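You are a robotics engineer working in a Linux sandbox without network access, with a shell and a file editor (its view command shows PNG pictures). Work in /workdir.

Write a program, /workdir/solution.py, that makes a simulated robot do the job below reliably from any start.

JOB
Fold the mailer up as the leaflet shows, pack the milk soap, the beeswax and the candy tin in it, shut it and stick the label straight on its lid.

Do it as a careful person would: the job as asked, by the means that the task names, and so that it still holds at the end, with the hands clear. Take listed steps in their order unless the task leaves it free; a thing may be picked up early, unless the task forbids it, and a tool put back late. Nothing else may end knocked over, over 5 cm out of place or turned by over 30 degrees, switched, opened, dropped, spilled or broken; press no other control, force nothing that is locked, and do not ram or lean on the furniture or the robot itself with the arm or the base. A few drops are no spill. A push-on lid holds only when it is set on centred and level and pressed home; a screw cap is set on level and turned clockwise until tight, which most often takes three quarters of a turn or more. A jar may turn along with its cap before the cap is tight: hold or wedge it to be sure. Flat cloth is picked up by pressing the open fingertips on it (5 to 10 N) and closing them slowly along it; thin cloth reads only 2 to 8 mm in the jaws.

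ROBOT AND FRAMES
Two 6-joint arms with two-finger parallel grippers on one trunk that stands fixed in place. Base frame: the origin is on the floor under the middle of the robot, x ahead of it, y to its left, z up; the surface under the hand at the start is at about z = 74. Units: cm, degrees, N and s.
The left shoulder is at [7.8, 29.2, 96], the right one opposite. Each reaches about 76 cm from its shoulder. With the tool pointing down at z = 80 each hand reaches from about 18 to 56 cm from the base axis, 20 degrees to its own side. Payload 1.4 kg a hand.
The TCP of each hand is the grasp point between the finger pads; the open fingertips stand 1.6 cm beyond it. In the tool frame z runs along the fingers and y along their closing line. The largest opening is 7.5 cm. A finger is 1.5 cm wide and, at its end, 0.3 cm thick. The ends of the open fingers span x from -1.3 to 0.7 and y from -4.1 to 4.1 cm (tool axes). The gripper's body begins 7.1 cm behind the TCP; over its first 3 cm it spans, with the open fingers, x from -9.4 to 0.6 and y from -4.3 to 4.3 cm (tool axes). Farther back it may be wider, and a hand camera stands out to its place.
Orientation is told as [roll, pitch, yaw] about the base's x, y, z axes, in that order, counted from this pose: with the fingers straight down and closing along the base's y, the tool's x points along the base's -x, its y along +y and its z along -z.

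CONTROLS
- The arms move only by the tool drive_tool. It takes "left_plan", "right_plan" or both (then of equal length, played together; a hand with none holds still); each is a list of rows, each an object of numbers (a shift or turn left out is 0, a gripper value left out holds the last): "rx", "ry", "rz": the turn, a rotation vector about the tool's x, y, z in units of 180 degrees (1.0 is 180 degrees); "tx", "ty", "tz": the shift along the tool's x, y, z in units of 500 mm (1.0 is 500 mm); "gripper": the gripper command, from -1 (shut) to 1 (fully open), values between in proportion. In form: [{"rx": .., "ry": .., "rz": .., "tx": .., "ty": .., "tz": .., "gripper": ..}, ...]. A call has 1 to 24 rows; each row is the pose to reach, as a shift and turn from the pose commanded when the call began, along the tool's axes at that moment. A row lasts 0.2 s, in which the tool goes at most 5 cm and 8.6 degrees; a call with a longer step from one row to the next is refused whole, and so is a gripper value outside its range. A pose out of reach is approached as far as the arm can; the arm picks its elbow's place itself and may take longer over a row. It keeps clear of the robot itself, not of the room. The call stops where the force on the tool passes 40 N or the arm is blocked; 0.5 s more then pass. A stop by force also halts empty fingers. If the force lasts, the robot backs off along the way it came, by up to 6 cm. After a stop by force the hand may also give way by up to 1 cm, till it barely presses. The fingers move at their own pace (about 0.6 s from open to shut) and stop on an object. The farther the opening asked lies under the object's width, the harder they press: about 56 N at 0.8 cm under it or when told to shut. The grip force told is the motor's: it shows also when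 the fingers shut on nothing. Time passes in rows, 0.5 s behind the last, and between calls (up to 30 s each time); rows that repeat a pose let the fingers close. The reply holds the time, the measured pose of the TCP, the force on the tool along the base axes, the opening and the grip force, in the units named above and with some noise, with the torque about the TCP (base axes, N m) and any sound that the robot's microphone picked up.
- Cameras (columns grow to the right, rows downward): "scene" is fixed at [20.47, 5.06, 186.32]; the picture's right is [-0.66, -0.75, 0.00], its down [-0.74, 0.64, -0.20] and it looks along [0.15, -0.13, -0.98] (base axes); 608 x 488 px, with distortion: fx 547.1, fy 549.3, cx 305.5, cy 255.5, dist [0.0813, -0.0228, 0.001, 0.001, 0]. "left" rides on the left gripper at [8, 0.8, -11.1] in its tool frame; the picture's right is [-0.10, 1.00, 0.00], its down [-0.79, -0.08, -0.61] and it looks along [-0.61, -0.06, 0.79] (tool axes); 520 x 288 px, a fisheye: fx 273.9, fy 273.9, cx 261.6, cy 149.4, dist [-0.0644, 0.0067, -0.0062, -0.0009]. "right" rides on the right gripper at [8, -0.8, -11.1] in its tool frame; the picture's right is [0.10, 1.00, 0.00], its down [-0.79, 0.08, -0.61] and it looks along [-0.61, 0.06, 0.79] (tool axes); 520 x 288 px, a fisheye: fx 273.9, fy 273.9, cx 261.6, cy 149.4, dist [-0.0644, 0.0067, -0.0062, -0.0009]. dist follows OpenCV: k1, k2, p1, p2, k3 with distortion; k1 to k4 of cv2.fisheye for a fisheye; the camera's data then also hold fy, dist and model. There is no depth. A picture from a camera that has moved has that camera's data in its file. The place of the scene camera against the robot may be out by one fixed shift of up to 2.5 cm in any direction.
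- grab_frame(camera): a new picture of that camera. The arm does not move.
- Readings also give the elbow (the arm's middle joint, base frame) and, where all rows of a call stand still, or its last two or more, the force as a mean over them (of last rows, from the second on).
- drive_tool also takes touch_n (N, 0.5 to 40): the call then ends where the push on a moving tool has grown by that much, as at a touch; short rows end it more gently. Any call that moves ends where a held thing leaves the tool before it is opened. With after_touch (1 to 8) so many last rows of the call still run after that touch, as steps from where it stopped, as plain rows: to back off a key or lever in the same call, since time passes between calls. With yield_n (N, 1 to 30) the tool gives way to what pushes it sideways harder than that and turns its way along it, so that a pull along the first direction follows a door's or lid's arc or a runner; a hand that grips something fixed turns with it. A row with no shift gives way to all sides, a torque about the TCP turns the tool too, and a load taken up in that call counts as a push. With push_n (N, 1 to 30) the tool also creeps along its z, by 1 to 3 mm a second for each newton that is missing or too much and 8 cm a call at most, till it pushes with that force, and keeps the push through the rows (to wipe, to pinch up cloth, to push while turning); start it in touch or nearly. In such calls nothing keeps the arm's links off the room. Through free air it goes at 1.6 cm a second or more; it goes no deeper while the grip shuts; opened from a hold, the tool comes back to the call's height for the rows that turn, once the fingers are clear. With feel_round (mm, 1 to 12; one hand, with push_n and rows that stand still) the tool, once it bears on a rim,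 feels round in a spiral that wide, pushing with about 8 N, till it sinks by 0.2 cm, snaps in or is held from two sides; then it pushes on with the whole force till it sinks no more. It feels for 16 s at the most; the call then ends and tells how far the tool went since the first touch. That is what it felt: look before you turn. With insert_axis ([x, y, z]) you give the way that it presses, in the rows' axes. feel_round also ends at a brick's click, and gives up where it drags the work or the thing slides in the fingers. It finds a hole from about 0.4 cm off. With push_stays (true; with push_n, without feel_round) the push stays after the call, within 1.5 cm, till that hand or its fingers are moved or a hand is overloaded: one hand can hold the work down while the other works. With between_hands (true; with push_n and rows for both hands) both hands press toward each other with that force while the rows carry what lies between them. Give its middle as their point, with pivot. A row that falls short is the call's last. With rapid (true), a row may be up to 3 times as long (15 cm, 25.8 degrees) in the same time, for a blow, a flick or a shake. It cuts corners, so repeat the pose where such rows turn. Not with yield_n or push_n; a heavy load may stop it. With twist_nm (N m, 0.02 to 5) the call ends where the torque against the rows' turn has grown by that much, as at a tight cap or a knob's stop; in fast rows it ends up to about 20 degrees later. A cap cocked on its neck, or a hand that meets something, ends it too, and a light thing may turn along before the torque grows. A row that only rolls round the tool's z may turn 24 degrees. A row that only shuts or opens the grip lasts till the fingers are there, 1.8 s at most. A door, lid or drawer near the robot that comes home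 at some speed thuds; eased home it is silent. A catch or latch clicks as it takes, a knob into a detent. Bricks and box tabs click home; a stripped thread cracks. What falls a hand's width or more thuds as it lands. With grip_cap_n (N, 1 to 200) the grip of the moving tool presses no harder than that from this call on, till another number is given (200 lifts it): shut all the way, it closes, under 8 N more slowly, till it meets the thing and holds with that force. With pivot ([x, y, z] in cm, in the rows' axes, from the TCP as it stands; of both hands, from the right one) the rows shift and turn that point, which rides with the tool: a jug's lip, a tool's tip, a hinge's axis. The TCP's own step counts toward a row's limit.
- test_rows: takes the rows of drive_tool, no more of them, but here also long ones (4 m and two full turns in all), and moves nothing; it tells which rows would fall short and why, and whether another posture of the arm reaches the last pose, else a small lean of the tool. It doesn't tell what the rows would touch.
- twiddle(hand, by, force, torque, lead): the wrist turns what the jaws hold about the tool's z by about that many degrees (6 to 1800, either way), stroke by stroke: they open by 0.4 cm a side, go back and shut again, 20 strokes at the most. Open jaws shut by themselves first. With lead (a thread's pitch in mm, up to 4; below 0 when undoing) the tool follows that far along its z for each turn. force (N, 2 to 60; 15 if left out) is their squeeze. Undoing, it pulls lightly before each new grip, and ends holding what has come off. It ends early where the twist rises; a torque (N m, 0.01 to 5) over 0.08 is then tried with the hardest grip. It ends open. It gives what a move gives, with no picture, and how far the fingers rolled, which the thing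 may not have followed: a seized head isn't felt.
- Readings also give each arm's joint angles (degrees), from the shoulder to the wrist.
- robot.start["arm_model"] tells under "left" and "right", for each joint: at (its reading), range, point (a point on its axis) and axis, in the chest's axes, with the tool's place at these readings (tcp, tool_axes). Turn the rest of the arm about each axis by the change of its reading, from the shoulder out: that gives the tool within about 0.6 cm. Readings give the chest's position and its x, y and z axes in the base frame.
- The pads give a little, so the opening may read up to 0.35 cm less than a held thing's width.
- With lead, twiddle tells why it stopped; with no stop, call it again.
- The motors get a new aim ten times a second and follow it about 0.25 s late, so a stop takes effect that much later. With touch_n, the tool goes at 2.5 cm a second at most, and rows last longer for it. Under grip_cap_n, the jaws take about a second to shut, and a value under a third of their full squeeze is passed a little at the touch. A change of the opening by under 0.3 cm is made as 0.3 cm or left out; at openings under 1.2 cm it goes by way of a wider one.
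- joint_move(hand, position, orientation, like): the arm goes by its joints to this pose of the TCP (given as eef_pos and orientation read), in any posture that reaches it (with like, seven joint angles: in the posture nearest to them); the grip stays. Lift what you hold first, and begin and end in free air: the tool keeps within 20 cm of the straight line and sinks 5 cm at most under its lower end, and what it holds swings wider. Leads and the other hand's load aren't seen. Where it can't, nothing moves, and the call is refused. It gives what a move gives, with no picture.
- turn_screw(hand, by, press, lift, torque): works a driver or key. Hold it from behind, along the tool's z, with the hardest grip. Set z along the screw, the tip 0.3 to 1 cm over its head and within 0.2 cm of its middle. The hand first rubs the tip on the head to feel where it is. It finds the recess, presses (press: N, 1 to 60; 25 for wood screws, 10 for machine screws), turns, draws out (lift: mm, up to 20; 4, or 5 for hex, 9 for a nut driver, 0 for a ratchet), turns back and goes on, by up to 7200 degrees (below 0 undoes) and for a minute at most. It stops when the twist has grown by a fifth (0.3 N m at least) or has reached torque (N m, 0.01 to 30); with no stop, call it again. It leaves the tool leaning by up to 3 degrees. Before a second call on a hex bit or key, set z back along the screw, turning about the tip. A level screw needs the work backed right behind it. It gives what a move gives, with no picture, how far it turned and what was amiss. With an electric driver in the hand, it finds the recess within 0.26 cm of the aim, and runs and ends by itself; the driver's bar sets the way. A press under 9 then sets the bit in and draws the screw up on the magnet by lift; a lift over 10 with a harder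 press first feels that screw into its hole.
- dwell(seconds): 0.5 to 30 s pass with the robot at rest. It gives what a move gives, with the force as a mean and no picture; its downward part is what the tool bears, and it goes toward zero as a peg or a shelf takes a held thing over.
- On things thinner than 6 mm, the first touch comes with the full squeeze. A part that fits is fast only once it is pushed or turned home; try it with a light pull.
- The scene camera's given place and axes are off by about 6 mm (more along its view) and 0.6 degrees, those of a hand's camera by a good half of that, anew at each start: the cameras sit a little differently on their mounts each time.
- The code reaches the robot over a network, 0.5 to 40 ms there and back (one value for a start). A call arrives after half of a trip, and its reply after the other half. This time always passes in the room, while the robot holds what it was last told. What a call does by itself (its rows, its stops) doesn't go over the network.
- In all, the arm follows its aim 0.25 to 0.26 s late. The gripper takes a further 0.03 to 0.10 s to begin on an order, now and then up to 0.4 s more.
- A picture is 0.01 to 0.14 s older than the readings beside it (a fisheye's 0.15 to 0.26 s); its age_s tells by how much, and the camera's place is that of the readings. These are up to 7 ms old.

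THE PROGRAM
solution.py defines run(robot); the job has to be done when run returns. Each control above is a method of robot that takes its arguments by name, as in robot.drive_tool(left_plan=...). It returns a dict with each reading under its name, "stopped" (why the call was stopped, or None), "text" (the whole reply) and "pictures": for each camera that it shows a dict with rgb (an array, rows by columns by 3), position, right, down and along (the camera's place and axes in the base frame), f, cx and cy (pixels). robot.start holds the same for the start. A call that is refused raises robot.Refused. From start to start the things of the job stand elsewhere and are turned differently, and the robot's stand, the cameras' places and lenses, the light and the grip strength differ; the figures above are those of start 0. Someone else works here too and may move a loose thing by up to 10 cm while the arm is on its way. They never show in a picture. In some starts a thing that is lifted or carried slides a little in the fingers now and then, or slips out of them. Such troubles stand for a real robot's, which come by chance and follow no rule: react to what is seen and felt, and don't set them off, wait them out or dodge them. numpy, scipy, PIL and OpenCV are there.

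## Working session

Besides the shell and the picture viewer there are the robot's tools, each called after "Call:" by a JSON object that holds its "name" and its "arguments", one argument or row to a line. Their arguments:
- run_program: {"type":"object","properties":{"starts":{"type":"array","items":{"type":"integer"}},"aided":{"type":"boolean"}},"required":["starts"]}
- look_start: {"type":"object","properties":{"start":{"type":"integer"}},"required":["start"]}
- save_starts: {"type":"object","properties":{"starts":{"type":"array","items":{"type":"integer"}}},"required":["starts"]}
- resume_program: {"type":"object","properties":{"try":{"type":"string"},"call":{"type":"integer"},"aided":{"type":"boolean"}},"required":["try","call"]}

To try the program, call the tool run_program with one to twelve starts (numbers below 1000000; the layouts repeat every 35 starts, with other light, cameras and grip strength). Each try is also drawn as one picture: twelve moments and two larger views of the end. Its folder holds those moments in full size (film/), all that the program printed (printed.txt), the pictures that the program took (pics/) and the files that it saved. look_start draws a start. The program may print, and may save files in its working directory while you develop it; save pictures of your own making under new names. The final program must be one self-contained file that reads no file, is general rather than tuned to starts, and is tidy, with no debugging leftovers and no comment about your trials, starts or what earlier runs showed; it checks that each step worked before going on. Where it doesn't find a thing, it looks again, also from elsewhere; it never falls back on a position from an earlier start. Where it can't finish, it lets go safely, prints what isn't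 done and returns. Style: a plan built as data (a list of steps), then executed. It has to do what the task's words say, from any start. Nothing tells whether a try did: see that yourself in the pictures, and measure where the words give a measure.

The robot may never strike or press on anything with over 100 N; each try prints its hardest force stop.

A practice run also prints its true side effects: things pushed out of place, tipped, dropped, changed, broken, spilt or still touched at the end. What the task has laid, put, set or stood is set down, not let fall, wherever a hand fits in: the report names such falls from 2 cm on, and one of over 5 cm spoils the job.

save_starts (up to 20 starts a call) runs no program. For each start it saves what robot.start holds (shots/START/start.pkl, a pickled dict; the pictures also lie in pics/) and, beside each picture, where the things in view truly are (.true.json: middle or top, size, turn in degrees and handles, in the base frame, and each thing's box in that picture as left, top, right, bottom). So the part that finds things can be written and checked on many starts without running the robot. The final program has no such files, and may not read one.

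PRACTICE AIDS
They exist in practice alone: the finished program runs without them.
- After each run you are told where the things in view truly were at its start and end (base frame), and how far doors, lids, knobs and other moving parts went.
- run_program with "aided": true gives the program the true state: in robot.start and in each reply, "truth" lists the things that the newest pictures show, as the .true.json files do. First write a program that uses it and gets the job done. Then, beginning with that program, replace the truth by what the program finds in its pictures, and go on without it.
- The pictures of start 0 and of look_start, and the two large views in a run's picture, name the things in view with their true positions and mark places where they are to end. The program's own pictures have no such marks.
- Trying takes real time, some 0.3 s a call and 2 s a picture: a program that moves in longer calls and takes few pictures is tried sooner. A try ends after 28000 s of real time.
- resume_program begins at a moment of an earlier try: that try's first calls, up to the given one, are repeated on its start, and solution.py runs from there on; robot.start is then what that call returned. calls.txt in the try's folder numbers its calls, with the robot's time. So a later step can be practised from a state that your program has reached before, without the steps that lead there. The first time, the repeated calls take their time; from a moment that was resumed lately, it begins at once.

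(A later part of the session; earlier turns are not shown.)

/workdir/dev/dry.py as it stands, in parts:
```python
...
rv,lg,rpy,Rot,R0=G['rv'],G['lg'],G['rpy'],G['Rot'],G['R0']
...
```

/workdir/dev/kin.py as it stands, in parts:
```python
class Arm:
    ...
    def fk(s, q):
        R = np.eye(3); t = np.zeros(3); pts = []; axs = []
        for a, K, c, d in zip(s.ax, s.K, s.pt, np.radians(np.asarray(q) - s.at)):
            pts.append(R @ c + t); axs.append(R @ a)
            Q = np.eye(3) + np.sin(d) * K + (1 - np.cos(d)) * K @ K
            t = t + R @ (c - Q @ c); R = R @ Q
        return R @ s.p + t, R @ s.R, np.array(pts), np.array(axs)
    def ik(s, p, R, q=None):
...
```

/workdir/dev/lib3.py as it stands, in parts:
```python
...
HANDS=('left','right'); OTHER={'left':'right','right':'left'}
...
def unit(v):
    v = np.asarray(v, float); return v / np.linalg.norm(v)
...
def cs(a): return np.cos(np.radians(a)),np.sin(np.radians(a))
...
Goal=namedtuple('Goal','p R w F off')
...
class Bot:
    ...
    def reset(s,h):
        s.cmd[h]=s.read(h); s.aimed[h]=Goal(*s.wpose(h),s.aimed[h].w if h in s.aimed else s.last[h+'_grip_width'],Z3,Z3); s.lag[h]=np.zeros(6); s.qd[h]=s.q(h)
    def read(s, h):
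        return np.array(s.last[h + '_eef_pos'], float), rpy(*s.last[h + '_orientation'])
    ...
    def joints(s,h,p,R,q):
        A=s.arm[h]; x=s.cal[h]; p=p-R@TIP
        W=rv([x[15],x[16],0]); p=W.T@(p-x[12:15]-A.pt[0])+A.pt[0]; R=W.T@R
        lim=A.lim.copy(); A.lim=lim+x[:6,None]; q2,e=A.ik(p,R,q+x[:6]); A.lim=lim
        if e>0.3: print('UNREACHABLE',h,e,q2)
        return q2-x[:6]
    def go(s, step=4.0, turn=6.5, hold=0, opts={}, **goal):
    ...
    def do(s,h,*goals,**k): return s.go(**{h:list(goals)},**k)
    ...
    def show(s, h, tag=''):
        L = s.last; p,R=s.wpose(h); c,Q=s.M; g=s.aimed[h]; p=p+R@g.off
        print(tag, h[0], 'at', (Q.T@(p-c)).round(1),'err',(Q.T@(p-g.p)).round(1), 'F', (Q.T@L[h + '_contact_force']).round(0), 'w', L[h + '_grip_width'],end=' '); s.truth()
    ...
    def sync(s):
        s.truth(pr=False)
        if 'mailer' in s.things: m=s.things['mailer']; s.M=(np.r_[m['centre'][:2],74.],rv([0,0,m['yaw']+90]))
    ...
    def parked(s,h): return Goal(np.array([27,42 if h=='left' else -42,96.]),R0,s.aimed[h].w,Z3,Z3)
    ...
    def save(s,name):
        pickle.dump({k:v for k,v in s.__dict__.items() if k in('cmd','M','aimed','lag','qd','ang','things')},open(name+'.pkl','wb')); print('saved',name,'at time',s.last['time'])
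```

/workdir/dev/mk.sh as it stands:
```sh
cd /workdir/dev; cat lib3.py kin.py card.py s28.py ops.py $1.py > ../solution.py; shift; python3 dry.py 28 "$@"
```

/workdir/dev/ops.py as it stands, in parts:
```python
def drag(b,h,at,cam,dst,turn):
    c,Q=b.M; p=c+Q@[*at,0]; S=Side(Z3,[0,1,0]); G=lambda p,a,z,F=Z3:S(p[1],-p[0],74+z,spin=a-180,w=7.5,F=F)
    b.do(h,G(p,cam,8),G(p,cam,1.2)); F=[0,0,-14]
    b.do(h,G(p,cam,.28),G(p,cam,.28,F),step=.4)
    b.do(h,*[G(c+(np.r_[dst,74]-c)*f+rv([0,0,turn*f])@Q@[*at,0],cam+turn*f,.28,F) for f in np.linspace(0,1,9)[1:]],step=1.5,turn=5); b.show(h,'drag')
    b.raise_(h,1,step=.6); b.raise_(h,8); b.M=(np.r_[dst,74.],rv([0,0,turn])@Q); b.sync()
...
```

```bash
cd /workdir && cat dev/lib3.py dev/ops.py dev/e15.py
```

```text
import time, json, pickle
from collections import namedtuple
import numpy as np, cv2
from scipy.spatial.transform import Rotation as Rot
np.set_printoptions(precision=2, suppress=True, linewidth=200)
R0 = np.diag([-1.0, 1.0, -1.0])
HANDS=('left','right'); OTHER={'left':'right','right':'left'}
def rpy(r, p, y):
    return Rot.from_euler('xyz', [r, p, y], degrees=True).as_matrix() @ R0
def unit(v):
    v = np.asarray(v, float); return v / np.linalg.norm(v)
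def rv(w): return Rot.from_rotvec(np.radians(np.asarray(w,float))).as_matrix()
def lg(R): return np.degrees(Rot.from_matrix(R).as_rotvec())
def cs(a): return np.cos(np.radians(a)),np.sin(np.radians(a))
TIP=np.array([0,0,1.6]); KJ=np.array([80,80,80,10,10,10.]); FR=np.array([.3,.6,.35,.3,.4,.35]); Z3=np.zeros(3); UP=np.array([0,0,1.])
Goal=namedtuple('Goal','p R w F off')
def rebase(g,off): return g._replace(p=g.p+g.R@(off-g.off),off=off)
def mix(a,b,f): return Goal(a.p+(b.p-a.p)*f,a.R@rv(lg(a.R.T@b.R)*f),a.w+(b.w-a.w)*f,a.F+(b.F-a.F)*f,a.off+(b.off-a.off)*f)
class Side:
    """u = the way a hand works, v = across it toward the robot, z up"""
    def __init__(s,o,u,v=None):
        u=unit(u); n=np.cross(UP,u); s.det=np.sign(n@(v if v is not None else [-1,0,0])); s.o=np.array(o,float); s.B=np.c_[u,n*s.det,UP]
    def __call__(s,u,v,z,tilt=0,lean=0,yaw=0,spin=0,w=0,F=Z3,finger=0,x=0):
        R=rv([0,0,yaw])@rv([0,-tilt,0])@rv([-lean,0,0])@rv([0,0,spin])@np.array([[0,1,0],[1,0,0],[0,0,-1.]])
        return Goal(s.o+s.B@[u,v,z],s.B@R*[1,s.det,1],w,s.B@np.asarray(F,float),np.array([x,finger*w/2*s.det,0]))
class Bot:
    def __init__(s, robot, cal, M):
        s.r = robot; s.last = robot.start; s.cmd = {}; s.cal=cal; s.M=M; s.aimed={}; s.lag={}; s.qd={}
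        s.arm={h:Arm(AM[h]) for h in HANDS}; s.ang={k:0 for k in PANELS}; s.things={}
        for h in HANDS: s.reset(h)
    def reset(s,h):
        s.cmd[h]=s.read(h); s.aimed[h]=Goal(*s.wpose(h),s.aimed[h].w if h in s.aimed else s.last[h+'_grip_width'],Z3,Z3); s.lag[h]=np.zeros(6); s.qd[h]=s.q(h)
    def read(s, h):
        return np.array(s.last[h + '_eef_pos'], float), rpy(*s.last[h + '_orientation'])
    def q(s,h): return s.arm[h].ik(*s.read(h),np.array(s.last[h+'_joint angles'])[s.arm[h].idx])[0]
    def wpose(s,h):
        A=s.arm[h]; x=s.cal[h]; p,R,pts,_=A.fk(s.q(h)+x[:6])
        W=rv([x[15],x[16],0]); p=W@(p-pts[0])+pts[0]+x[12:15]; R=W@R
        return p+R@TIP,R
    def joints(s,h,p,R,q):
        A=s.arm[h]; x=s.cal[h]; p=p-R@TIP
        W=rv([x[15],x[16],0]); p=W.T@(p-x[12:15]-A.pt[0])+A.pt[0]; R=W.T@R
        lim=A.lim.copy(); A.lim=lim+x[:6,None]; q2,e=A.ik(p,R,q+x[:6]); A.lim=lim
        if e>0.3: print('UNREACHABLE',h,e,q2)
        return q2-x[:6]
    def go(s, step=4.0, turn=6.5, hold=0, opts={}, **goal):
        goal={h:(w if isinstance(w,list) else [w]) for h,w in goal.items()}
        paths={h:[] for h in goal}; cur={h:s.aimed[h] for h in goal}
        for k in range(len(next(iter(goal.values())))):
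            seg={h:(cur[h] if cur[h].w!=w[k].w else rebase(cur[h],w[k].off),w[k]) for h,w in goal.items()}
            n=max(int(np.ceil(max(1,np.linalg.norm(b.p-a.p)/step,np.linalg.norm(lg(a.R.T@b.R))/turn,np.linalg.norm(b.F-a.F)/4,abs(a.w-b.w)/2))) for a,b in seg.values())
            for h,(a,b) in seg.items(): paths[h]+=[mix(a,b,i/n) for i in range(1,n+1)]; cur[h]=b
        rp={}
        for h,P in paths.items():
            A=s.arm[h]; rp[h]=[]; q0=s.qd[h]
            for g in P+[P[-1]]*hold:
                q=s.joints(h,g.p-g.R@g.off,g.R,q0); s.lag[h]=np.clip(s.lag[h]+3*(q-q0),-FR,FR); q0=q
                pp,RR,pts,ax=A.fk(q); tau=np.cross(ax,(pp+RR@(TIP+g.off)-pts)/100)@g.F
                rp[h].append((*A.fk(q+s.lag[h]+np.degrees(tau/KJ))[:2],g.w))
            s.aimed[h]=P[-1]; s.qd[h]=q
        fine={h:[] for h in rp}; prev={h:s.cmd[h] for h in rp}
        for k in range(len(next(iter(rp.values())))):
            n=max(int(np.ceil(max(1,np.linalg.norm(P[k][0]-prev[h][0])/4.8,np.linalg.norm(lg(prev[h][1].T@P[k][1]))/8.3))) for h,P in rp.items())
            for h,P in rp.items():
                (p0,Ra),(p,R,w)=prev[h][:2],P[k]; fine[h]+=[(p0+(p-p0)*i/n,Ra@rv(lg(Ra.T@R)*i/n),w) for i in range(1,n+1)]; prev[h]=P[k]
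        return s.play(fine, opts)
    def rows(s, h, poses):
        p0, Ra = s.cmd[h]; out = []
        for p, R, w in poses:
            v=np.r_[Ra.T @ (p - p0) / 50, lg(Ra.T @ R)/180, np.clip(w/3.75-1,-1,1)]
            out.append(dict(zip(('tx','ty','tz','rx','ry','rz','gripper'),map(float,v))))
        return out
    def play(s, paths, opts={}):
        n = len(next(iter(paths.values())))
        for i in range(0, n, 24):
            a = {h + '_plan': s.rows(h, P[i:i + 24]) for h, P in paths.items()}
            s.last = s.r.drive_tool(**a, **opts)
            for h, P in paths.items(): s.cmd[h] = P[i:i + 24][-1][:2]
            extra=[l for l in s.last['text'].split('\n') if not l.startswith(('time','left_','right_','chest','left joints','right joints','stops so far'))]
            if extra: print('  >>',extra)
            if s.last['stopped'] or any('short' in l for l in extra):
                for h in paths: s.reset(h)
                break
        return s.last
    def do(s,h,*goals,**k): return s.go(**{h:list(goals)},**k)
    def raise_(s,h,dz,**k):
        g=s.aimed[h]; s.do(h,*([g._replace(F=Z3)] if g.F.any() else []),g._replace(p=g.p+UP*dz,F=Z3),**k)
    def show(s, h, tag=''):
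        L = s.last; p,R=s.wpose(h); c,Q=s.M; g=s.aimed[h]; p=p+R@g.off
        print(tag, h[0], 'at', (Q.T@(p-c)).round(1),'err',(Q.T@(p-g.p)).round(1), 'F', (Q.T@L[h + '_contact_force']).round(0), 'w', L[h + '_grip_width'],end=' '); s.truth()
    def truth(s,r=None,pr=True):
        o=''
        for t in (r or s.last).get('truth',[]):
            s.things[t['name']]=t
            if t['name']=='mailer': o='M %s %s t%s'%(t['centre'],t['yaw']+90,t['tilt'])
            elif 'now' in t: s.ang[TN[t['name'][7:]]]=t['now']
        if pr: print('|',o,' '.join('%s %.0f'%(k,v) for k,v in sorted(s.ang.items()) if abs(v)>1.5))
    def sync(s):
        s.truth(pr=False)
        if 'mailer' in s.things: m=s.things['mailer']; s.M=(np.r_[m['centre'][:2],74.],rv([0,0,m['yaw']+90]))
    def look(s, *cs):
        for c in cs: r = s.r.grab_frame(camera=c); s.truth(r,False)
        return r
    def parked(s,h): return Goal(np.array([27,42 if h=='left' else -42,96.]),R0,s.aimed[h].w,Z3,Z3)
    def park(s,*hs): s.go(**{h:s.parked(h) for h in hs or HANDS})
    def side(s,x,y,ux,uy):
        c,Q=s.M; return Side(c+Q@[x,y,0],Q@[ux,uy,0])
    def save(s,name):
        pickle.dump({k:v for k,v in s.__dict__.items() if k in('cmd','M','aimed','lag','qd','ang','things')},open(name+'.pkl','wb')); print('saved',name,'at time',s.last['time'])
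def drag(b,h,at,cam,dst,turn):
    c,Q=b.M; p=c+Q@[*at,0]; S=Side(Z3,[0,1,0]); G=lambda p,a,z,F=Z3:S(p[1],-p[0],74+z,spin=a-180,w=7.5,F=F)
    b.do(h,G(p,cam,8),G(p,cam,1.2)); F=[0,0,-14]
    b.do(h,G(p,cam,.28),G(p,cam,.28,F),step=.4)
    b.do(h,*[G(c+(np.r_[dst,74]-c)*f+rv([0,0,turn*f])@Q@[*at,0],cam+turn*f,.28,F) for f in np.linspace(0,1,9)[1:]],step=1.5,turn=5); b.show(h,'drag')
    b.raise_(h,1,step=.6); b.raise_(h,8); b.M=(np.r_[dst,74.],rv([0,0,turn])@Q); b.sync()
def hold(b,h,S,u,v=0,tilt=30,f=16,push=0,z=.28,w=7.5,spin=90,lean=0,over=9,**k):
    G=lambda z,F=Z3:S(u,v,z,tilt,lean,spin=spin,w=w,F=F,**k)
    b.do(h,G(over),G(z+1)); b.do(h,G(z),G(z,[push,0,-f]),step=.4)
def scoop(b,h,S,L,v=0,C=5,lift=1.6):
    """edge lies at u=-L"""
    A=lambda u,z,F,t=5,l=0,y=0:S(u,v-.7,z,t,l,y,w=3.8,F=F,finger=-1,x=-.7); F=[C,0,.3]
    b.do(h,A(-L-1.2,9,Z3),A(-L-1.2,1.5,Z3)); b.do(h,A(-L-1.2,0,Z3),A(-L+.1,0,[0,0,-3]),A(-L+.1,0,[C,0,-3]),step=.5)
    b.do(h,A(-L+.1,0,F),A(-L+.2,lift,F),step=.3); b.show(h,'lift')
    b.do(h,*[A(-L+.2,lift,F,*o) for o in ((5,0,10),(5,35,10),(30,35,10),(30,35,0))],turn=5); b.show(h,'walk')
    b.do(h,S(-L+1.2,v,1,45,15,w=3.8,finger=-1),step=.6); b.show(h,'in')
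def run(robot):
    b=Bot(robot,CAL,M0); b.park(); b.look('scene')
    drag(b,'left',(0,0),110,(38,0),99)
    S=b.side(-5.65,0,1,0); H=b.side(0,0,-1,0); v=3
    hold(b,'left',H,-10,v,push=2)
    scoop(b,'right',S,6.45,v)
    b.do('right',S(-4.5,v,1.3,50,0,w=3.8,finger=-1),step=.6); b.show('right')
    b.raise_('left',2,step=1); b.show('right','free'); hold(b,'left',H,-3,v,35,20,2,over=2); b.show('right','held')
    for a,r,t in ((30,4.5,45),(60,4.5,35),(90,5,25),(105,5.2,20),(120,5.2,20)):
        c,s=cs(a); b.do('right',S(-r*c-.15*s,v,r*s,t,w=3.8,finger=-1,F=[3*s,0,3*c]),step=.8); b.show('right',a)
        if a>=90: b.do('right',S(-5,v,4,t,w=3.8,finger=-1),step=1.5); b.truth()
    b.raise_('right',8); b.raise_('left',10); b.park(); b.look('scene'); b.truth(); b.save('front')
```

Call:
{"name": "run_program", "arguments": {
  "starts": [28],
  "aided": true
}}

```text
start 28: the program crashed; ended at 45 s after 31 calls; force stops 0; side effects: none; picture: runs/024_start28/film.png
truly, at the start (base frame, cm): mailer middle [38.9, -1.3, 74.1], turned -99.0 degrees; milk soap middle [42.3, 24.6, 75.0], turned -20.0 degrees; mailer inside top [39.3, -1.3, 74.3], turned -99.0 degrees; beeswax middle [56.7, 21.8, 74.8], turned -180.0 degrees; candy tin middle [59.3, 37.0, 74.9], turned -98.0 degrees; label middle [55.8, -31.3, 81.5], turned -74.0 degrees; mailer right inner wall middle [35.9, -20.8, 74.1], turned to 0.0 degrees (shut 90.0, open 0.0); mailer right wall top middle [36.5, -17.3, 74.1], turned to 0.0 degrees (shut 90.0, open 0.0); mailer right outer wall middle [37.0, -13.7, 74.1], turned to -0.0 degrees (shut 90.0, open 0.0); label feeder middle [59.4, -30.2, 77.7], turned -74.0 degrees; mailer right front ear middle [28.5, -11.3, 74.1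], turned to -0.0 degrees (shut 90.0, open 0.0); mailer right back ear middle [45.8, -14.0, 74.1], turned to 0.0 degrees (shut 90.0, open 0.0)
truly, at the end (base frame, cm): mailer middle [36.8, 0.0, 74.2], turned -98.0 degrees; milk soap middle [42.3, 25.1, 75.0], turned -15.0 degrees; mailer inside top [37.2, -0.1, 74.3], turned -98.0 degrees; beeswax middle [56.7, 21.8, 74.8], turned -180.0 degrees; candy tin middle [59.3, 37.0, 74.9], turned -98.0 degrees; label middle [55.8, -31.3, 81.5], turned -74.0 degrees; mailer right inner wall middle [34.2, -19.6, 74.2], turned to 0.0 degrees (shut 90.0, open 0.0); mailer left inner wall middle [39.4, 19.5, 74.2], turned to 0.0 degrees (shut 90.0, open 0.0); mailer right wall top middle [34.7, -16.1, 74.2], turned to -0.0 degrees (shut 90.0, open 0.0); mailer left wall top middle [39.0, 16.0, 74.2], turned to 0.0 degrees (shut 90.0, open 0.0); mailer left front ear middle [29.7, 12.5, 74.2], turned to -0.0 degrees (shut 90.0, open 0.0); mailer right outer wall middle [35.2, -12.5, 74.2], turned to 0.0 degrees (shut 90.0, open 0.0); mailer left outer wall middle [38.5, 12.5, 74.2], turned to -0.0 degrees (shut 90.0, open 0.0); mailer right front ear middle [26.6, -10.3, 74.2], turned to 0.0 degrees (shut 90.0, open 0.0); label feeder middle [59.4, -30.2, 77.7], turned -74.0 degrees; mailer right back ear middle [44.0, -12.6, 74.2], turned to 0.1 degrees (shut 90.0, open 0.0)
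truly, parts that move: mailer right inner wall turns from 90 (shut) to 0 (open) degrees: 0 at the start, 0 to 0 on the way, 0 at the end; mailer right wall top turns from 90 (shut) to 0 (open) degrees: 0 at the start, 0 to 0 on the way, -0 at the end; mailer right outer wall turns from 90 (shut) to 0 (open) degrees: -0 at the start, -0 to -0 on the way, 0 at the end; mailer right front ear turns from 90 (shut) to 0 (open) degrees: -0 at the start, -0 to -0 on the way, 0 at the end; mailer right back ear turns from 90 (shut) to 0 (open) degrees: 0 at the start, 0 to 0.1 on the way, 0.1 at the end; mailer left inner wall turns from 90 (shut) to 0 (open) degrees: 0 at the start, 0 to 0 on the way, 0 at the end; mailer left front ear turns from 90 (shut) to 0 (open) degrees: -0 at the start, -0 to -0 on the way, -0 at the end; mailer left wall top turns from 90 (shut) to 0 (open) degrees: 0 at the start, 0 to 0 on the way, 0 at the end
t by 1.7 cm and 4.0 degrees)']
| M [38.4, -1.2, 74.2] -7.0 t0 
  >> ['right hand out of reach, approached as far as the arm can: row 1 (row 1: the arm would meet the other arm; short by 1.1 cm and 2.0 degrees)']
105 r at [-10.4 -10.4  11.1] err [0. 0. 0.] F [ 0. -1.  0.] w 3.84 | M [38.4, -1.2, 74.2] -7.0 t0 
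  >> ['right hand out of reach, approached as far as the arm can: row 1 (row 1: the arm would meet the other arm; short by 1.8 cm and 4.0 degrees)']
| M [38.4, -1.2, 74.2] -7.0 t0 
  >> ['right hand out of reach, approached as far as the arm can: row 1 (row 1: the arm would meet the other arm; short by 1.2 cm and 2.0 degrees)']
120 r at [-10.4 -10.4  11.1] err [0. 0. 0.] F [ 1. -0.  0.] w 3.84 | M [38.4, -1.2, 74.2] -7.0 t0 
  >> ['right hand out of reach, approached as far as the arm can: row 1 (row 1: the arm would meet the other arm; short by 1.7 cm and 4.0 degrees)']
| M [38.4, -1.2, 74.2] -7.0 t0 
  >> ['the right forearm leant on something, up to 8 N']
UNREACHABLE left 1.6602287006215384 [ 41.89  82.35  14.49  86.06  97.28 118.87]
UNREACHABLE left 4.437928575078849 [ 41.86  72.46  26.59  86.06  97.27 118.85]
UNREACHABLE left 7.15185956002394 [ 41.84  68.15  27.12  86.06  97.28 118.82]
  >> ['left hand out of reach, approached as far as the arm can: row 2 (row 2: joint 4, 6 at its end (1 is at the shoulder); short by 1.0 cm and 1.0 degrees)']
  >> ['left hand out of reach, approached as far as the arm can: row 14 (row 14: joint 4 at its end (1 is at the shoulder); short by 2.2 cm and 3.0 degrees)']
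| M [36.8, 0.0, 74.2] -8.0 t0 
Traceback (most recent call last):
  File "solution.py", line 196, in run
    b.raise_('right',8); b.raise_('left',10); b.park(); b.look('scene'); b.truth(); b.save('front')
                                                                                    ~~~~~~^^^^^^^^^
  File "solution.py", line 109, in save
    pickle.dump({k:v for k,v in s.__dict__.items() if k in('cmd','M','aimed','lag','qd','ang','things')},open(name+'.pkl','wb')); print('saved',name,'at time',s.last['time'])
    ~~~~~~~~~~~^^^^^^^^^^^^^^^^^^^^^^^^^^^^^^^^^^^^^^^^^^^^^^^^^^^^^^^^^^^^^^^^^^^^^^^^^^^^^^^^^^^^^^^^^^^^^^^^^^^^^^^^^^^^^^^^^
_pickle.PicklingError: Can't pickle <class '<run_path>.Goal'>: import of module '<run_path>' failed
```

```bash
cd /workdir && cat dev/kin.py dev/card.py dev/s28.py dev/dry.py dev/geo.py dev/viz.py
```

```text
class Arm:
    def __init__(s, m):
        idx = [0, 1, 3, 4, 5, 6]; s.idx = idx
        s.at = np.array(m['at'])[idx]; s.lim = np.array(m['range'])[idx]
        s.pt = np.array(m['point'])[idx] + [0, 0, 96.0]; s.ax = np.array(m['axis'])[idx]
        s.ax /= np.linalg.norm(s.ax, axis=1)[:, None]
        s.p = np.array(m['tcp']) + [0, 0, 96.0]; s.R = Rot.from_matrix(np.array(m['tool_axes']).T).as_matrix()
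        s.K = [np.cross(np.eye(3), a) for a in s.ax]
    def fk(s, q):
        R = np.eye(3); t = np.zeros(3); pts = []; axs = []
        for a, K, c, d in zip(s.ax, s.K, s.pt, np.radians(np.asarray(q) - s.at)):
            pts.append(R @ c + t); axs.append(R @ a)
            Q = np.eye(3) + np.sin(d) * K + (1 - np.cos(d)) * K @ K
            t = t + R @ (c - Q @ c); R = R @ Q
        return R @ s.p + t, R @ s.R, np.array(pts), np.array(axs)
    def ik(s, p, R, q=None):
        q = np.array(s.at if q is None else q, float)
        for _ in range(60):
            p1, R1, pts, axs = s.fk(q)
            e = np.r_[p - p1, 15 * Rot.from_matrix(R @ R1.T).as_rotvec()]
            if np.linalg.norm(e) < 0.005: break
            J = np.r_[np.cross(axs, p1 - pts).T, 15 * axs.T]
            d = np.degrees(np.linalg.solve(J.T @ J + 0.5 * np.eye(6), J.T @ e))
            q = np.clip(q + d * min(1, 25 / np.abs(d).max()), s.lim[:, 0], s.lim[:, 1])
        return q, np.linalg.norm(e)
    def margin(s, q):
        return min((q - s.lim[:, 0]).min(), (s.lim[:, 1] - q).min())
# panels of the blank: name -> (parent, hinge point, hinge axis, polygon), all in the flat mailer frame
def _panels():
    P={'base':(None,None,None,[(-5.65,-9.33),(5.65,-9.33),(5.65,9.33),(-5.65,9.33)]),
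       'front':('base',(-5.65,0),(0,1),[(-12.1,-9.1),(-5.65,-9.1),(-5.65,9.1),(-12.1,9.1)]),
       'back':('base',(5.65,0),(0,-1),[(5.65,-9.1),(12.13,-9.1),(12.13,9.1),(5.65,9.1)]),
       'lid':('back',(12.13,0),(0,-1),[(12.13,-8.3),(23.12,-8.2),(23.12,8.2),(12.13,8.3)]),
       'tuck':('lid',(23.12,0),(0,-1),[(23.12,-7.75),(27,-7.75),(28.45,-7.2),(29,-5.8),(29,5.8),(28.45,7.2),(27,7.75),(23.12,7.75)])}
    ear=[(5.95,9.0),(11.8,9.0),(11.8,11.9),(10.45,14.3),(6.3,14.3),(5.95,13.95)]
    for n,s in (('L',1),('R',-1)):
        m=lambda pts,k=1:[(x*k,y*s) for x,y in pts]
        P['fe'+n]=('front',(0,9.0*s),(s,0),m(ear,-1)); P['be'+n]=('back',(0,9.0*s),(s,0),m(ear))
        P['out'+n]=('base',(0,9.33*s),(s,0),m([(-5.75,9.33),(5.75,9.33),(5.75,15.83),(-5.75,15.83)]))
        P['top'+n]=('out'+n,(0,15.83*s),(s,0),m([(-5.35,15.83),(5.35,15.83),(5.35,16.52),(-5.35,16.52)]))
        P['in'+n]=('top'+n,(0,16.52*s),(s,0),m([(-5.35,16.52),(5.35,16.52),(5.15,22.8),(4.15,22.8),(4.1,23.05),(1.9,23.05),(1.85,22.8),(-1.85,22.8),(-1.9,23.05),(-4.1,23.05),(-4.15,22.8),(-5.15,22.8)]))
        P['wing'+n]=('lid',(0,8.2*s),(s,0),m([(12.45,8.2),(22.4,8.2),(20.5,13.85),(17.2,13.85),(15.6,13.0),(14.2,11.75),(13.0,10.1)]))
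    return P
PANELS=_panels()
def placed(ang):
    T={}
    for n,(par,c,a,_) in PANELS.items():
        if par is None: T[n]=(np.eye(3),np.array([0,0,.14])); continue
        R,t=T[par]; Q=rv(np.array([*a,0.])*ang.get(n,0)); c=np.array([*c,0.]); T[n]=(R@Q,t+R@(c-Q@c))
    return T
def on(ang,n,x,y,z=0):
    R,t=placed(ang)[n]; return R@[x,y,z]+t
TN={'front wall':'front','back wall':'back','lid':'lid','tuck flap':'tuck'}
for s,k in (('left','L'),('right','R')):
    for a,b_ in (('front ear','fe'),('back ear','be'),('outer wall','out'),('wall top','top'),('inner wall','in'),('lid wing','wing')): TN[s+' '+a]=b_+k
AM={'left': {'at': [-43.12, 23.4, 0.0, 81.58, 74.35, 90.5, -42.86], 'range': [[-148.0, 173.0], [-88.0, 118.0], [0.0, 0.0], [2.0, 175.0], [-88.0, 88.0], [2.0, 178.0], [-118.0, 118.0]], 'point': [[6.0, 30.0, -4.09], [7.46, 31.37, 0.0], [7.46, 31.37, 0.0], [15.11, 38.53, 24.23], [33.52, 55.77, 23.69], [36.47, 58.53, 16.34], [33.59, 55.88, 12.76]], 'axis': [[0.0, 0.0, -1.0], [-0.6836, 0.7299, 0.0], [0.0, 0.0, 0.0], [-0.6836, 0.7299, 0.0], [-0.6836, 0.7299, 0.0], [0.7298, 0.6835, 0.0118], [-0.0026, -0.0145, 0.9999]], 'slides': [False, False, False, False, False, False, False], 'tcp': [29.23, 56.05, -0.35], 'tool_axes': [[-1.0, -0.0047, -0.0026], [-0.0047, 0.9999, 0.0145], [0.0026, 0.0145, -0.9999]]}, 'right': {'at': [-25.93, 5.64, 0.0, 104.34, 69.65, 90.63, -25.57], 'range': [[-148.0, 173.0], [-88.0, 118.0], [0.0, 0.0], [2.0, 175.0], [-88.0, 88.0], [2.0, 178.0], [-118.0, 118.0]], 'point': [[6.0, -30.0, -4.09], [7.8, -30.87, 0.0], [7.8, -30.87, 0.0], [10.13, -32.01, 26.27], [32.69, -42.97, 23.54], [36.28, -44.72, 16.16], [32.73, -43.04, 12.61]], 'axis': [[0.0, 0.0, 1.0], [0.4373, 0.8993, 0.0], [0.0, 0.0, 0.0], [0.4373, 0.8993, 0.0], [0.4373, 0.8993, 0.0], [-0.8993, 0.4373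, -0.0063], [0.0009, -0.0126, -0.9999]], 'slides': [False, False, False, False, False, False, False], 'tcp': [28.34, -43.18, -0.5], 'tool_axes': [[-1.0, 0.0062, -0.0009], [0.0063, 0.9999, -0.0126], [0.0009, -0.0126, -0.9999]]}}
CAL={'left':np.array([0.67,1.05,0.12,-1.94,0.47,1.,-0.29,-0.29,0.15,-0.5,0.12,0.03,-0.28,0.37,0.02,-0.28,-0.91]),
'right':np.array([-0.56,-0.34,0.98,-4.77,-1.01,-2.89,0.19,-0.25,-0.07,0.17,0.,0.04,-1.93,0.34,0.02,-0.05,-0.53])}
M0=(np.array([38.9,-1.3,74.0]),rv([0,0,-9]))
import sys,pickle,numpy as np
src=open('/workdir/solution.py').read(); G={}; exec(src,G); [exec(open('/workdir/dev/'+n+'.py').read(),G) for n in ('geo','card','viz')]; IMS=[]; SHOW=[int(a) for a in sys.argv[2:]]
rv,lg,rpy,Rot,R0=G['rv'],G['lg'],G['rpy'],G['Rot'],G['R0']
class Fake:
    class Refused(Exception): pass
    def __init__(s,st):
        s.start=st; s.L=dict(st); s.L['truth']=[]; s.arm={h:G['Arm'](st['arm_model'][h]) for h in('left','right')}; s.n=0
        s.P={h:(np.array(st[h+'_eef_pos']),rpy(*st[h+'_orientation'])) for h in s.arm}
    def drive_tool(s,**a):
        L=dict(s.L); n=max(len(a.get(h+'_plan',[])) for h in s.arm); P0=dict(s.P); s.n+=1; worst=[99,99,99,99]; who=None
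        for i in range(n):
            C={}
            for h,A in s.arm.items():
                q=np.array(L[h+'_joint angles'])[A.idx]
                if h+'_plan' in a:
                    p0,Ra=P0[h]; r=a[h+'_plan'][i]
                    p=p0+Ra@[r['tx'],r['ty'],r['tz']]*50; R=Ra@rv(np.array([r['rx'],r['ry'],r['rz']])*180); q,e=A.ik(p,R,q)
                    if np.linalg.norm(p-s.P[h][0])>5 or np.linalg.norm(lg(R.T@s.P[h][1]))>8.6: print('call',s.n,'STEP TOO LONG',h)
                    if 'gripper' in r: L[h+'_grip_width']=3.75*(r['gripper']+1)
                    s.P[h]=(p,R); L[h+'_eef_pos']=list(p); L[h+'_orientation']=list(Rot.from_matrix(R@R0).as_euler('xyz',degrees=True)); L[h+'_joint angles']=list(np.insert(q,2,0))
                    worst[2]=min(worst[2],A.margin(q))
                c=C[h]=G['capsules'](A,h,q,L[h+'_grip_width'])
                worst[1]=min(worst[1],(np.maximum(c[...,0]-16.6,c[...,2]-86)-G['CR'][:,None]).min())
                worst[3]=min(worst[3],(c[4:13,:,2]-74-G['CR'][4:13,None]).min())
            g=G['gap'](C['left'],C['right'])
            if g.min()<worst[0]: worst[0]=g.min(); who=np.unravel_index(g.argmin(),g.shape)
        if worst[0]<1 or worst[1]<1 or worst[2]<2 or worst[3]<-2: print('call',s.n,'gap %.1f body %.1f margin %.0f table %.1f'%tuple(worst),[int(w) for w in who])
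        if s.n in SHOW: IMS.append(G['draw']({h:G['capsules'](s.arm[h],h,BOT[0].qd[h]+G['CAL'][h][:6],BOT[0].aimed[h].w)+G['CAL'][h][12:15] for h in s.arm},BOT[0].ang,BOT[0].M,title=str(s.n)))
        L['time']=round(L['time']+n*.2+.5,1); L['text']='time'; s.L=L; return L
    def grab_frame(s,camera): return s.L
    def dwell(s,seconds): return s.L
seen=[0]; BOT=[]; _i=G['Bot'].__init__
def _j(s,*a): _i(s,*a); BOT.append(s)
G['Bot'].__init__=_j; G['Bot'].save=lambda s,n:None
def pr(*a,**k):
    if a and a[0]=='UNREACHABLE':
        seen[0]+=1
        if seen[0]%6==1: print('call',f.n+1,*a)
G['print']=pr
f=Fake(pickle.load(open(f'/workdir/shots/{sys.argv[1]}/start.pkl','rb'))); G['run'](f); print('dry ok, unreachable rows',seen[0],'time',f.L['time'],'calls',f.n)

if IMS: G['cv2'].imwrite('/workdir/dev/v.jpg',np.vstack(IMS))
CAPS=[(0,[0,.1,1.2],[0,1.6,-6],.45),(0,[0,.1,1.2],[-5.8,.8,-3.8],.45),(0,[-5.8,.8,-3.8],[-8.7,1.2,-5.5],.6),(0,[-8.3,1.,-6.3],[0,1.,-6.3],1.),
 (1,[-4.45,0,-10.5],[-4.45,0,-14],3.),(1,[-8,-3.3,-8.5],[-8,3.3,-8.5],1.2),(1,[-1,-3.3,-8.5],[-1,3.3,-8.5],1.2),(1,[0,0,-12],[8,.8,-12.5],1.),(1,[8.7,.8,-12],[8.7,.8,-11.9],2.),
 (2,[0,0,0],[0,0,1],3.),(3,[2,0,0],[7,0,0],3.2),(3,[0,-2.5,7.4],[0,2.5,7.4],2.8),(4,[0,0,0],[0,0,25],2.7)]
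CF=np.array([c[0] for c in CAPS]); CX=np.array([c[1:3] for c in CAPS],float); CR=np.array([c[3] for c in CAPS]); CR=np.r_[CR,CR[:4]]
def capsules(A,h,q,w):
    p,R,pts,ax=A.fk(q); sg=1 if h=='left' else -1; y=ax[3]; a=ax[4]*sg; z=R[:,2]; c=p+R@[-4.45,0,-16.63]; f=unit(pts[3]-pts[2])
    O=np.array([p,p,c,c,pts[2]]); T=R*[1,sg,1]
    F=np.array([T,T,np.c_[a,np.cross(z,a),z],np.c_[a,y,np.cross(a,y)],np.c_[np.cross(y,f),y,f]])
    X=CX.copy(); X[:4,:,1]+=w/2; X=np.r_[X,X[:4]*[1,-1,1]]; k=np.r_[CF,CF[:4]]
    return np.einsum('kij,kej->kei',F[k],X)+O[k,None]
def segd(A,B):
    p,d1=A[...,0,:],A[...,1,:]-A[...,0,:]; q,d2=B[...,0,:],B[...,1,:]-B[...,0,:]; r=p-q
    dot=lambda a,b:(a*b).sum(-1)
    a,e,f,c,b=dot(d1,d1)+1e-9,dot(d2,d2)+1e-9,dot(d2,r),dot(d1,r),dot(d1,d2)
    s=np.clip((b*f-c*e)/(a*e-b*b+1e-9),0,1); t=np.clip((b*s+f)/e,0,1); s=np.clip((b*t-c)/a,0,1)
    return np.linalg.norm(r+d1*s[...,None]-d2*t[...,None],axis=-1)
def gap(A,B): return (segd(A[:,None],B[None])-CR[:,None]-CR[None])
def draw(caps,ang,M,sc=7,title=''):
    """caps: hand->capsules in base frame; three views in the mailer frame"""
    c,Q=M; T=placed(ang); ims=[]
    for (u,v,w,W,H,o) in (([0,-1,0],[-1,0,0],[0,0,1],60,56,(30,33)),([0,-1,0],[0,0,-1],[-1,0,0],60,36,(30,34)),([1,0,0],[0,0,-1],[0,-1,0],56,36,(23,34))):
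        im=np.full((H*sc,W*sc,3),255,np.uint8); pr=lambda P:np.round((np.stack([P@u,P@v],-1)+o)*sc).astype(np.int32); items=[]
        for n,(_,_,_,pl) in PANELS.items():
            R,t=T[n]; P=np.c_[np.array(pl),np.zeros(len(pl))]@R.T+t; items.append((P.mean(0)@w,'p',P,None))
        for h,C in caps.items():
            C=(C-c)@Q
            for k,(s,r) in enumerate(zip(C,CR)): items.append((s.mean(0)@w,h,s,r))
        if v[2]: cv2.line(im,(0,o[1]*sc),(W*sc,o[1]*sc),(0,160,0),1)
        for d,k,P,r in sorted(items,key=lambda i:i[0]):
            p=pr(P); lay=im.copy()
            if k=='p': cv2.fillPoly(lay,[p],(120,180,225)); im=cv2.addWeighted(im,.5,lay,.5,0); cv2.polylines(im,[p],True,(0,50,120),1,cv2.LINE_AA)
            else: cv2.line(lay,tuple(p[0].tolist()),tuple(p[1].tolist()),(200,90,0) if k=='left' else (60,60,200),max(1,int(2*r*sc))); im=cv2.addWeighted(im,.6,lay,.4,0)
        ims.append(im)
    Hm=max(i.shape[0] for i in ims); o=np.hstack([np.pad(i,((0,Hm-i.shape[0]),(0,2),(0,0)),constant_values=200) for i in ims]); cv2.putText(o,title,(4,14),0,.5,(0,0,0),1)
    return o
```

```bash
cd /workdir && head -60 runs/024_start28/printed.txt; cat runs/024_start28/calls.txt | cut -c1-200 | head -40
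```

```text
drag l at [2.6 1.4 0.4] err [3.7 0.3 0.1] F [ 6. -1. 12.] w 7.48 | M [38.9, -1.3, 74.1] -8.0 t0 
UNREACHABLE left 2.5608629934415603 [ 38.64  65.78  34.97  86.06  93.44 110.65]
UNREACHABLE left 7.195102403657657 [ 38.7   72.3   20.63  86.06  93.25 116.9 ]
UNREACHABLE left 8.997310645109968 [ 38.96  70.86  22.79  86.06  93.55 119.  ]
UNREACHABLE left 11.58613344081895 [ 39.42  68.34  27.12  86.06  94.51 119.  ]
UNREACHABLE left 11.97670366861728 [ 39.78  68.69  27.12  86.06  95.12 119.  ]
UNREACHABLE left 12.569262401999111 [ 40.12  68.94  27.12  85.9   95.74 119.  ]
UNREACHABLE left 13.430843772597202 [ 40.54  69.07  27.12  84.01  96.57 119.  ]
UNREACHABLE left 14.451878547705263 [ 40.96  69.2   27.12  82.69  97.43 119.  ]
UNREACHABLE left 15.608511037975346 [ 41.37  69.35  27.12  81.73  98.32 119.  ]
UNREACHABLE left 16.876507626120983 [ 41.78  69.51  27.12  80.99  99.24 119.  ]
UNREACHABLE left 18.234647128995675 [ 42.18  69.7   27.12  80.4  100.18 119.  ]
UNREACHABLE left 19.665536602363336 [ 42.59  69.89  27.12  79.93 101.16 119.  ]
UNREACHABLE left 21.155401130450954 [ 43.    70.1   27.12  79.55 102.18 119.  ]
UNREACHABLE left 22.69354280390833 [ 43.41  70.33  27.12  79.22 103.24 119.  ]
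UNREACHABLE left 24.271765599774717 [ 43.84  70.58  27.12  78.95 104.36 119.  ]
UNREACHABLE left 25.88387594512623 [ 44.28  70.84  27.12  78.72 105.56 119.  ]
UNREACHABLE left 27.525286879729496 [ 44.74  71.13  27.12  78.51 106.84 119.  ]
UNREACHABLE left 26.8880399321029 [ 43.41  75.02  27.12  78.49 102.58 119.  ]
UNREACHABLE left 26.284282637456677 [ 42.14  78.98  27.12  78.32  98.54 119.  ]
UNREACHABLE left 26.2353126566257 [ 42.04  79.32  27.12  78.3   98.2  119.  ]
UNREACHABLE left 26.187370763953844 [ 41.93  79.66  27.12  78.28  97.86 119.  ]
UNREACHABLE left 26.140175811650142 [ 41.83  80.01  27.12  78.25  97.53 119.  ]
UNREACHABLE left 26.14016048223329 [ 41.83  80.01  27.12  78.25  97.53 119.  ]
UNREACHABLE left 26.140160488777585 [ 41.83  80.01  27.12  78.25  97.53 119.  ]
UNREACHABLE left 26.140160488777237 [ 41.83  80.01  27.12  78.25  97.53 119.  ]
UNREACHABLE left 26.140160488777244 [ 41.83  80.01  27.12  78.25  97.53 119.  ]
UNREACHABLE left 26.140160488777244 [ 41.83  80.01  27.12  78.25  97.53 119.  ]
  >> ['right hand out of reach, approached as far as the arm can: row 11 (row 11: the arm would meet the other arm; short by 1.7 cm and 3.0 degrees)']
  >> ['right hand out of reach, approached as far as the arm can: row 1 (row 1: the arm would meet the other arm; short by 0.7 cm and 1.0 degrees)']
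  >> ['right hand out of reach, approached as far as the arm can: row 1 (row 1: the arm would meet the other arm; short by 0.6 cm and 1.0 degrees)']
lift r at [-10.8 -11.2  11.2] err [0. 0. 0.] F [-1. -1. -1.] w 3.84 | M [38.4, -1.2, 74.2] -7.0 t0 
  >> ['right hand out of reach, approached as far as the arm can: row 1 (row 1: the arm would meet the other arm; short by 3.5 cm and 3.0 degrees)']
walk r at [-10.8 -11.2  11.2] err [0. 0. 0.] F [-1. -1. -0.] w 3.84 | M [38.4, -1.2, 74.2] -7.0 t0 
  >> ['right hand out of reach, approached as far as the arm can: row 2 (row 2: the arm would meet the other arm; short by 0.8 cm and 4.0 degrees)']
in r at [-10.6 -10.6  11.2] err [0. 0. 0.] F [ 1.  0. -0.] w 3.84 | M [38.4, -1.2, 74.2] -7.0 t0 
  >> ['right hand out of reach, approached as far as the arm can: row 1 (row 1: the arm would meet the other arm; short by 0.8 cm and 2.0 degrees)']
 r at [-10.6 -10.6  11.2] err [0. 0. 0.] F [1. 0. 0.] w 3.84 | M [38.4, -1.2, 74.2] -7.0 t0 
UNREACHABLE left 26.14016048877725 [ 41.83  80.01  27.12  78.25  97.53 119.  ]
UNREACHABLE left 26.140160488777237 [ 41.83  80.01  27.12  78.25  97.53 119.  ]
UNREACHABLE left 26.140160488777244 [ 41.83  80.01  27.12  78.25  97.53 119.  ]
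UNREACHABLE left 26.140160488777244 [ 41.83  80.01  27.12  78.25  97.53 119.  ]
UNREACHABLE left 26.14016048877725 [ 41.83  80.01  27.12  78.25  97.53 119.  ]
UNREACHABLE left 26.283884025988836 [ 42.14  78.98  27.12  78.32  98.53 119.  ]
UNREACHABLE left 26.433691930166912 [ 42.46  77.94  27.12  78.38  99.55 119.  ]
  >> ['left hand out of reach, approached as far as the arm can: row 1 (row 1: the arm would meet the other arm; short by 1.6 cm and 2.0 degrees)']
free r at [-10.6 -10.6  11.2] err [-0. -0. -0.] F [1. 0. 0.] w 3.84 | M [38.4, -1.2, 74.2] -7.0 t0 
UNREACHABLE left 1.6341019985582312 [ 42.05  86.11  14.15  86.06  97.31 119.  ]
UNREACHABLE left 4.167883336883209 [ 42.45  80.83  24.46  85.05  97.59 119.  ]
UNREACHABLE left 6.330943887647794 [ 42.86  79.23  27.12  85.78  97.95 119.  ]
UNREACHABLE left 7.928745237652297 [ 43.09  79.18  27.12  84.46  97.74 119.  ]
UNREACHABLE left 9.570886482059294 [ 43.37  79.1   27.12  83.69  97.65 119.  ]
UNREACHABLE left 11.237491780174162 [ 43.65  79.01  27.12  83.2   97.61 119.  ]
UNREACHABLE left 12.91920333133884 [ 43.93  78.91  27.12  82.87  97.6  119.  ]
UNREACHABLE left 14.611060054353063 [ 44.22  78.8   27.12  82.64  97.6  119.  ]
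UNREACHABLE left 16.31026232906381 [ 44.5   78.69  27.12  82.47  97.62 119.  ]
UNREACHABLE left 18.015182105412602 [ 44.79  78.58  27.12  82.36  97.64 119.  ]
UNREACHABLE left 19.724874773946503 [ 45.07  78.47  27.12  82.27  97.67 119.  ]
UNREACHABLE left 21.438819312360728 [ 45.36  78.36  27.12  82.22  97.7  119.  ]
UNREACHABLE left 23.15677179532434 [ 45.65  78.24  27.12  82.19  97.75 119.  ]
1 1.4 s drive_tool
2 1.4 s grab_frame
3 4.7 s drive_tool
4 6.6 s drive_tool
5 12.0 s drive_tool
6 13.7 s drive_tool
7 14.6 s drive_tool
8 20.1 s drive_tool
9 21.0 s drive_tool
10 23.2 s drive_tool
11 26.0 s drive_tool
12 27.2 s drive_tool
13 28.0 s drive_tool
14 28.7 s drive_tool
15 29.6 s drive_tool
16 30.4 s drive_tool
17 31.2 s drive_tool
18 32.5 s drive_tool
19 33.6 s drive_tool
20 34.4 s drive_tool
21 35.1 s drive_tool
22 35.8 s drive_tool
23 36.5 s drive_tool
24 37.3 s drive_tool
25 38.0 s drive_tool
26 38.7 s drive_tool
27 39.5 s drive_tool
28 40.4 s drive_tool
29 41.3 s drive_tool
30 44.7 s drive_tool
31 44.7 s grab_frame
```

View /workdir/runs/024_start28/film.png

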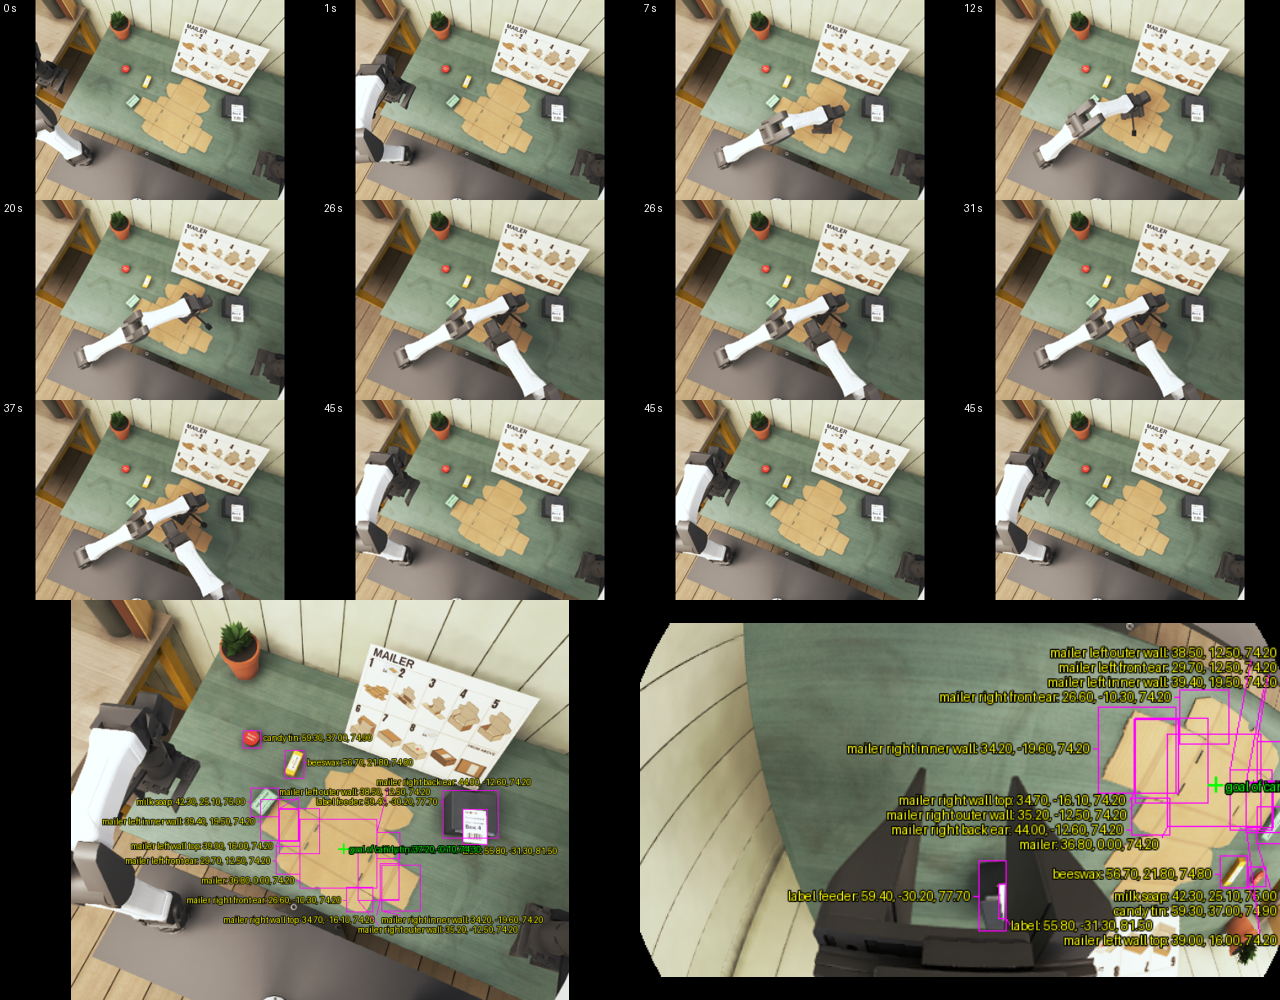

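```bash
cd /workdir && python3 - <<'E'
import re
s=open('dev/lib3.py').read()
s=s[:s.index('    def save(s,name)')]+'''    def home(s,*hs):
        for h in hs or HANDS:
            g=s.parked(h); q=s.joints(h,g.p,g.R,np.array([-10,0,90,88,90,0.])); p,R=s.arm[h].fk(q)[:2]
            s.last=s.r.joint_move(hand=h,position=list(map(float,p)),orientation=list(map(float,Rot.from_matrix(R@R0).as_euler('xyz',degrees=True))))
            s.cmd[h]=(p,R); s.aimed[h]=g; s.lag[h]=np.zeros(6); s.qd[h]=q
'''
s=s.replace("if e>0.3: print('UNREACHABLE',h,e,q2)","if e>0.3: print('UNREACHABLE',h,round(e,1),q2)\n        if e>4 and not DRY: raise SystemExit")
s=s.replace("HANDS=('left','right');","DRY=False; HANDS=('left','right');")
s=s.replace("                for h in paths: s.reset(h)\n","                for h in paths: s.reset(h)\n                s.fails+=1\n                if s.fails>2: raise SystemExit\n").replace("s.things={}\n","s.things={}; s.fails=0\n",1)
open('dev/lib3.py','w').write(s)
s=open('dev/dry.py').read()
s=s.replace("    def grab_frame","""    def joint_move(s,hand,position,orientation):
        L=dict(s.L); h=hand; s.P[h]=(np.array(position),rpy(*orientation)); L[h+'_eef_pos']=position; L[h+'_orientation']=orientation; L[h+'_joint angles']=list(np.insert(s.arm[h].ik(*s.P[h])[0],2,0)); s.L=L; return L
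    def grab_frame""").replace("G['print']=pr","G['print']=pr; G['DRY']=True")
open('dev/dry.py','w').write(s)
s=open('dev/ops.py').read()
s='''def down(p,cam,w=0,F=Z3,tilt=0,az=0):
    c,s=cs(az); return Goal(np.array(p,float),rv([s*tilt,-c*tilt,0])@rv([0,0,cam-180])@R0,w,np.array(F,float),Z3)
def turn(b,dst,by,k=1,C=3):
    c,Q=b.M; sg={'left':1,'right':-1}
    def G(h,f,out,z,C,N):
        Qf=rv([0,0,by*f])@Q; d=Qf@[6.3*k,14.8,0]*sg[h]
        return down(c+(np.r_[dst,74]-c)*f+d+Qf@[k*out,out,z]*[sg[h],sg[h],1],180,0,-unit(d)*C-UP*N)
    both=lambda *a,**k:b.go(**{h:[G(h,*x) for x in a] for h in HANDS},**k)
    both((0,1.5,8,0,0),(0,1.5,1.2,0,0)); both((0,1.5,0,0,0),(0,1.5,0,0,3),(0,0,0,C,3),step=.5); b.show('left','in'); b.show('right','in')
    both(*[(f,0,0,C,3) for f in np.linspace(0,1,13)[1:]],step=1.5); b.show('left','turned'); b.show('right','turned')
    both((1,0,0,0,3),(1,.8,0,0,0),(1,.8,2,0,0),step=1); both((1,.8,9,0,0)); b.M=(np.r_[dst,74.],rv([0,0,by])@Q); b.sync()
'''+s[s.index('def hold'):]
open('dev/ops.py','w').write(s)
s=open('dev/e15.py').read().replace("drag(b,'left',(0,0),110,(38,0),99)","turn(b,(38,0),99); b.do('right',down([38,-18,88],180))").replace("; b.save('front')","")
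open('dev/e16.py','w').write(s)
E
sh dev/mk.sh e16 5 8
```

```text
call 4 UNREACHABLE right 0.7 [20.67 81.36 24.23 74.1  89.77 20.73]
call 4 gap 6.6 body -1.1 margin 6 table 6.4 [10, 8]
call 5 UNREACHABLE right 4.1 [23.2  79.65 27.98 70.38 89.74 23.39]
call 5 gap 8.0 body -0.5 margin 12 table 7.3 [10, 8]
call 7 UNREACHABLE right 4.4 [21.8  68.42 27.98 75.98 89.74 21.91]
call 7 gap 11.2 body 5.1 margin 0 table 18.3 [10, 8]
dry ok, unreachable rows 14 time 57.3 calls 29
```

```bash
cd /workdir && python3 - <<'E'
s=open('dev/ops.py').read()
s=s.replace("def turn(","""def natural(h,p,w=0,F=Z3,roll=0):
    d=np.array(p)[:2]-[6,30 if h=='left' else -30]; az=np.degrees(np.arctan2(d[1],d[0]))
    return down(p,az+180+roll,w,F,np.clip((np.linalg.norm(d)-40)*2.2,0,36),az)
def turn(""").replace("return down(c+(np.r_[dst,74]-c)*f+d+Qf@[k*out,out,z]*[sg[h],sg[h],1],180,0,","return natural(h,c+(np.r_[dst,74]-c)*f+d+Qf@[k*out,out,z]*[sg[h],sg[h],1],0,")
open('dev/ops.py','w').write(s)
E
sh dev/mk.sh e16 3 5
```

```text
call 5 gap 11.4 body 0.1 margin 53 table 5.1 [10, 12]
dry ok, unreachable rows 0 time 56.1 calls 29
```

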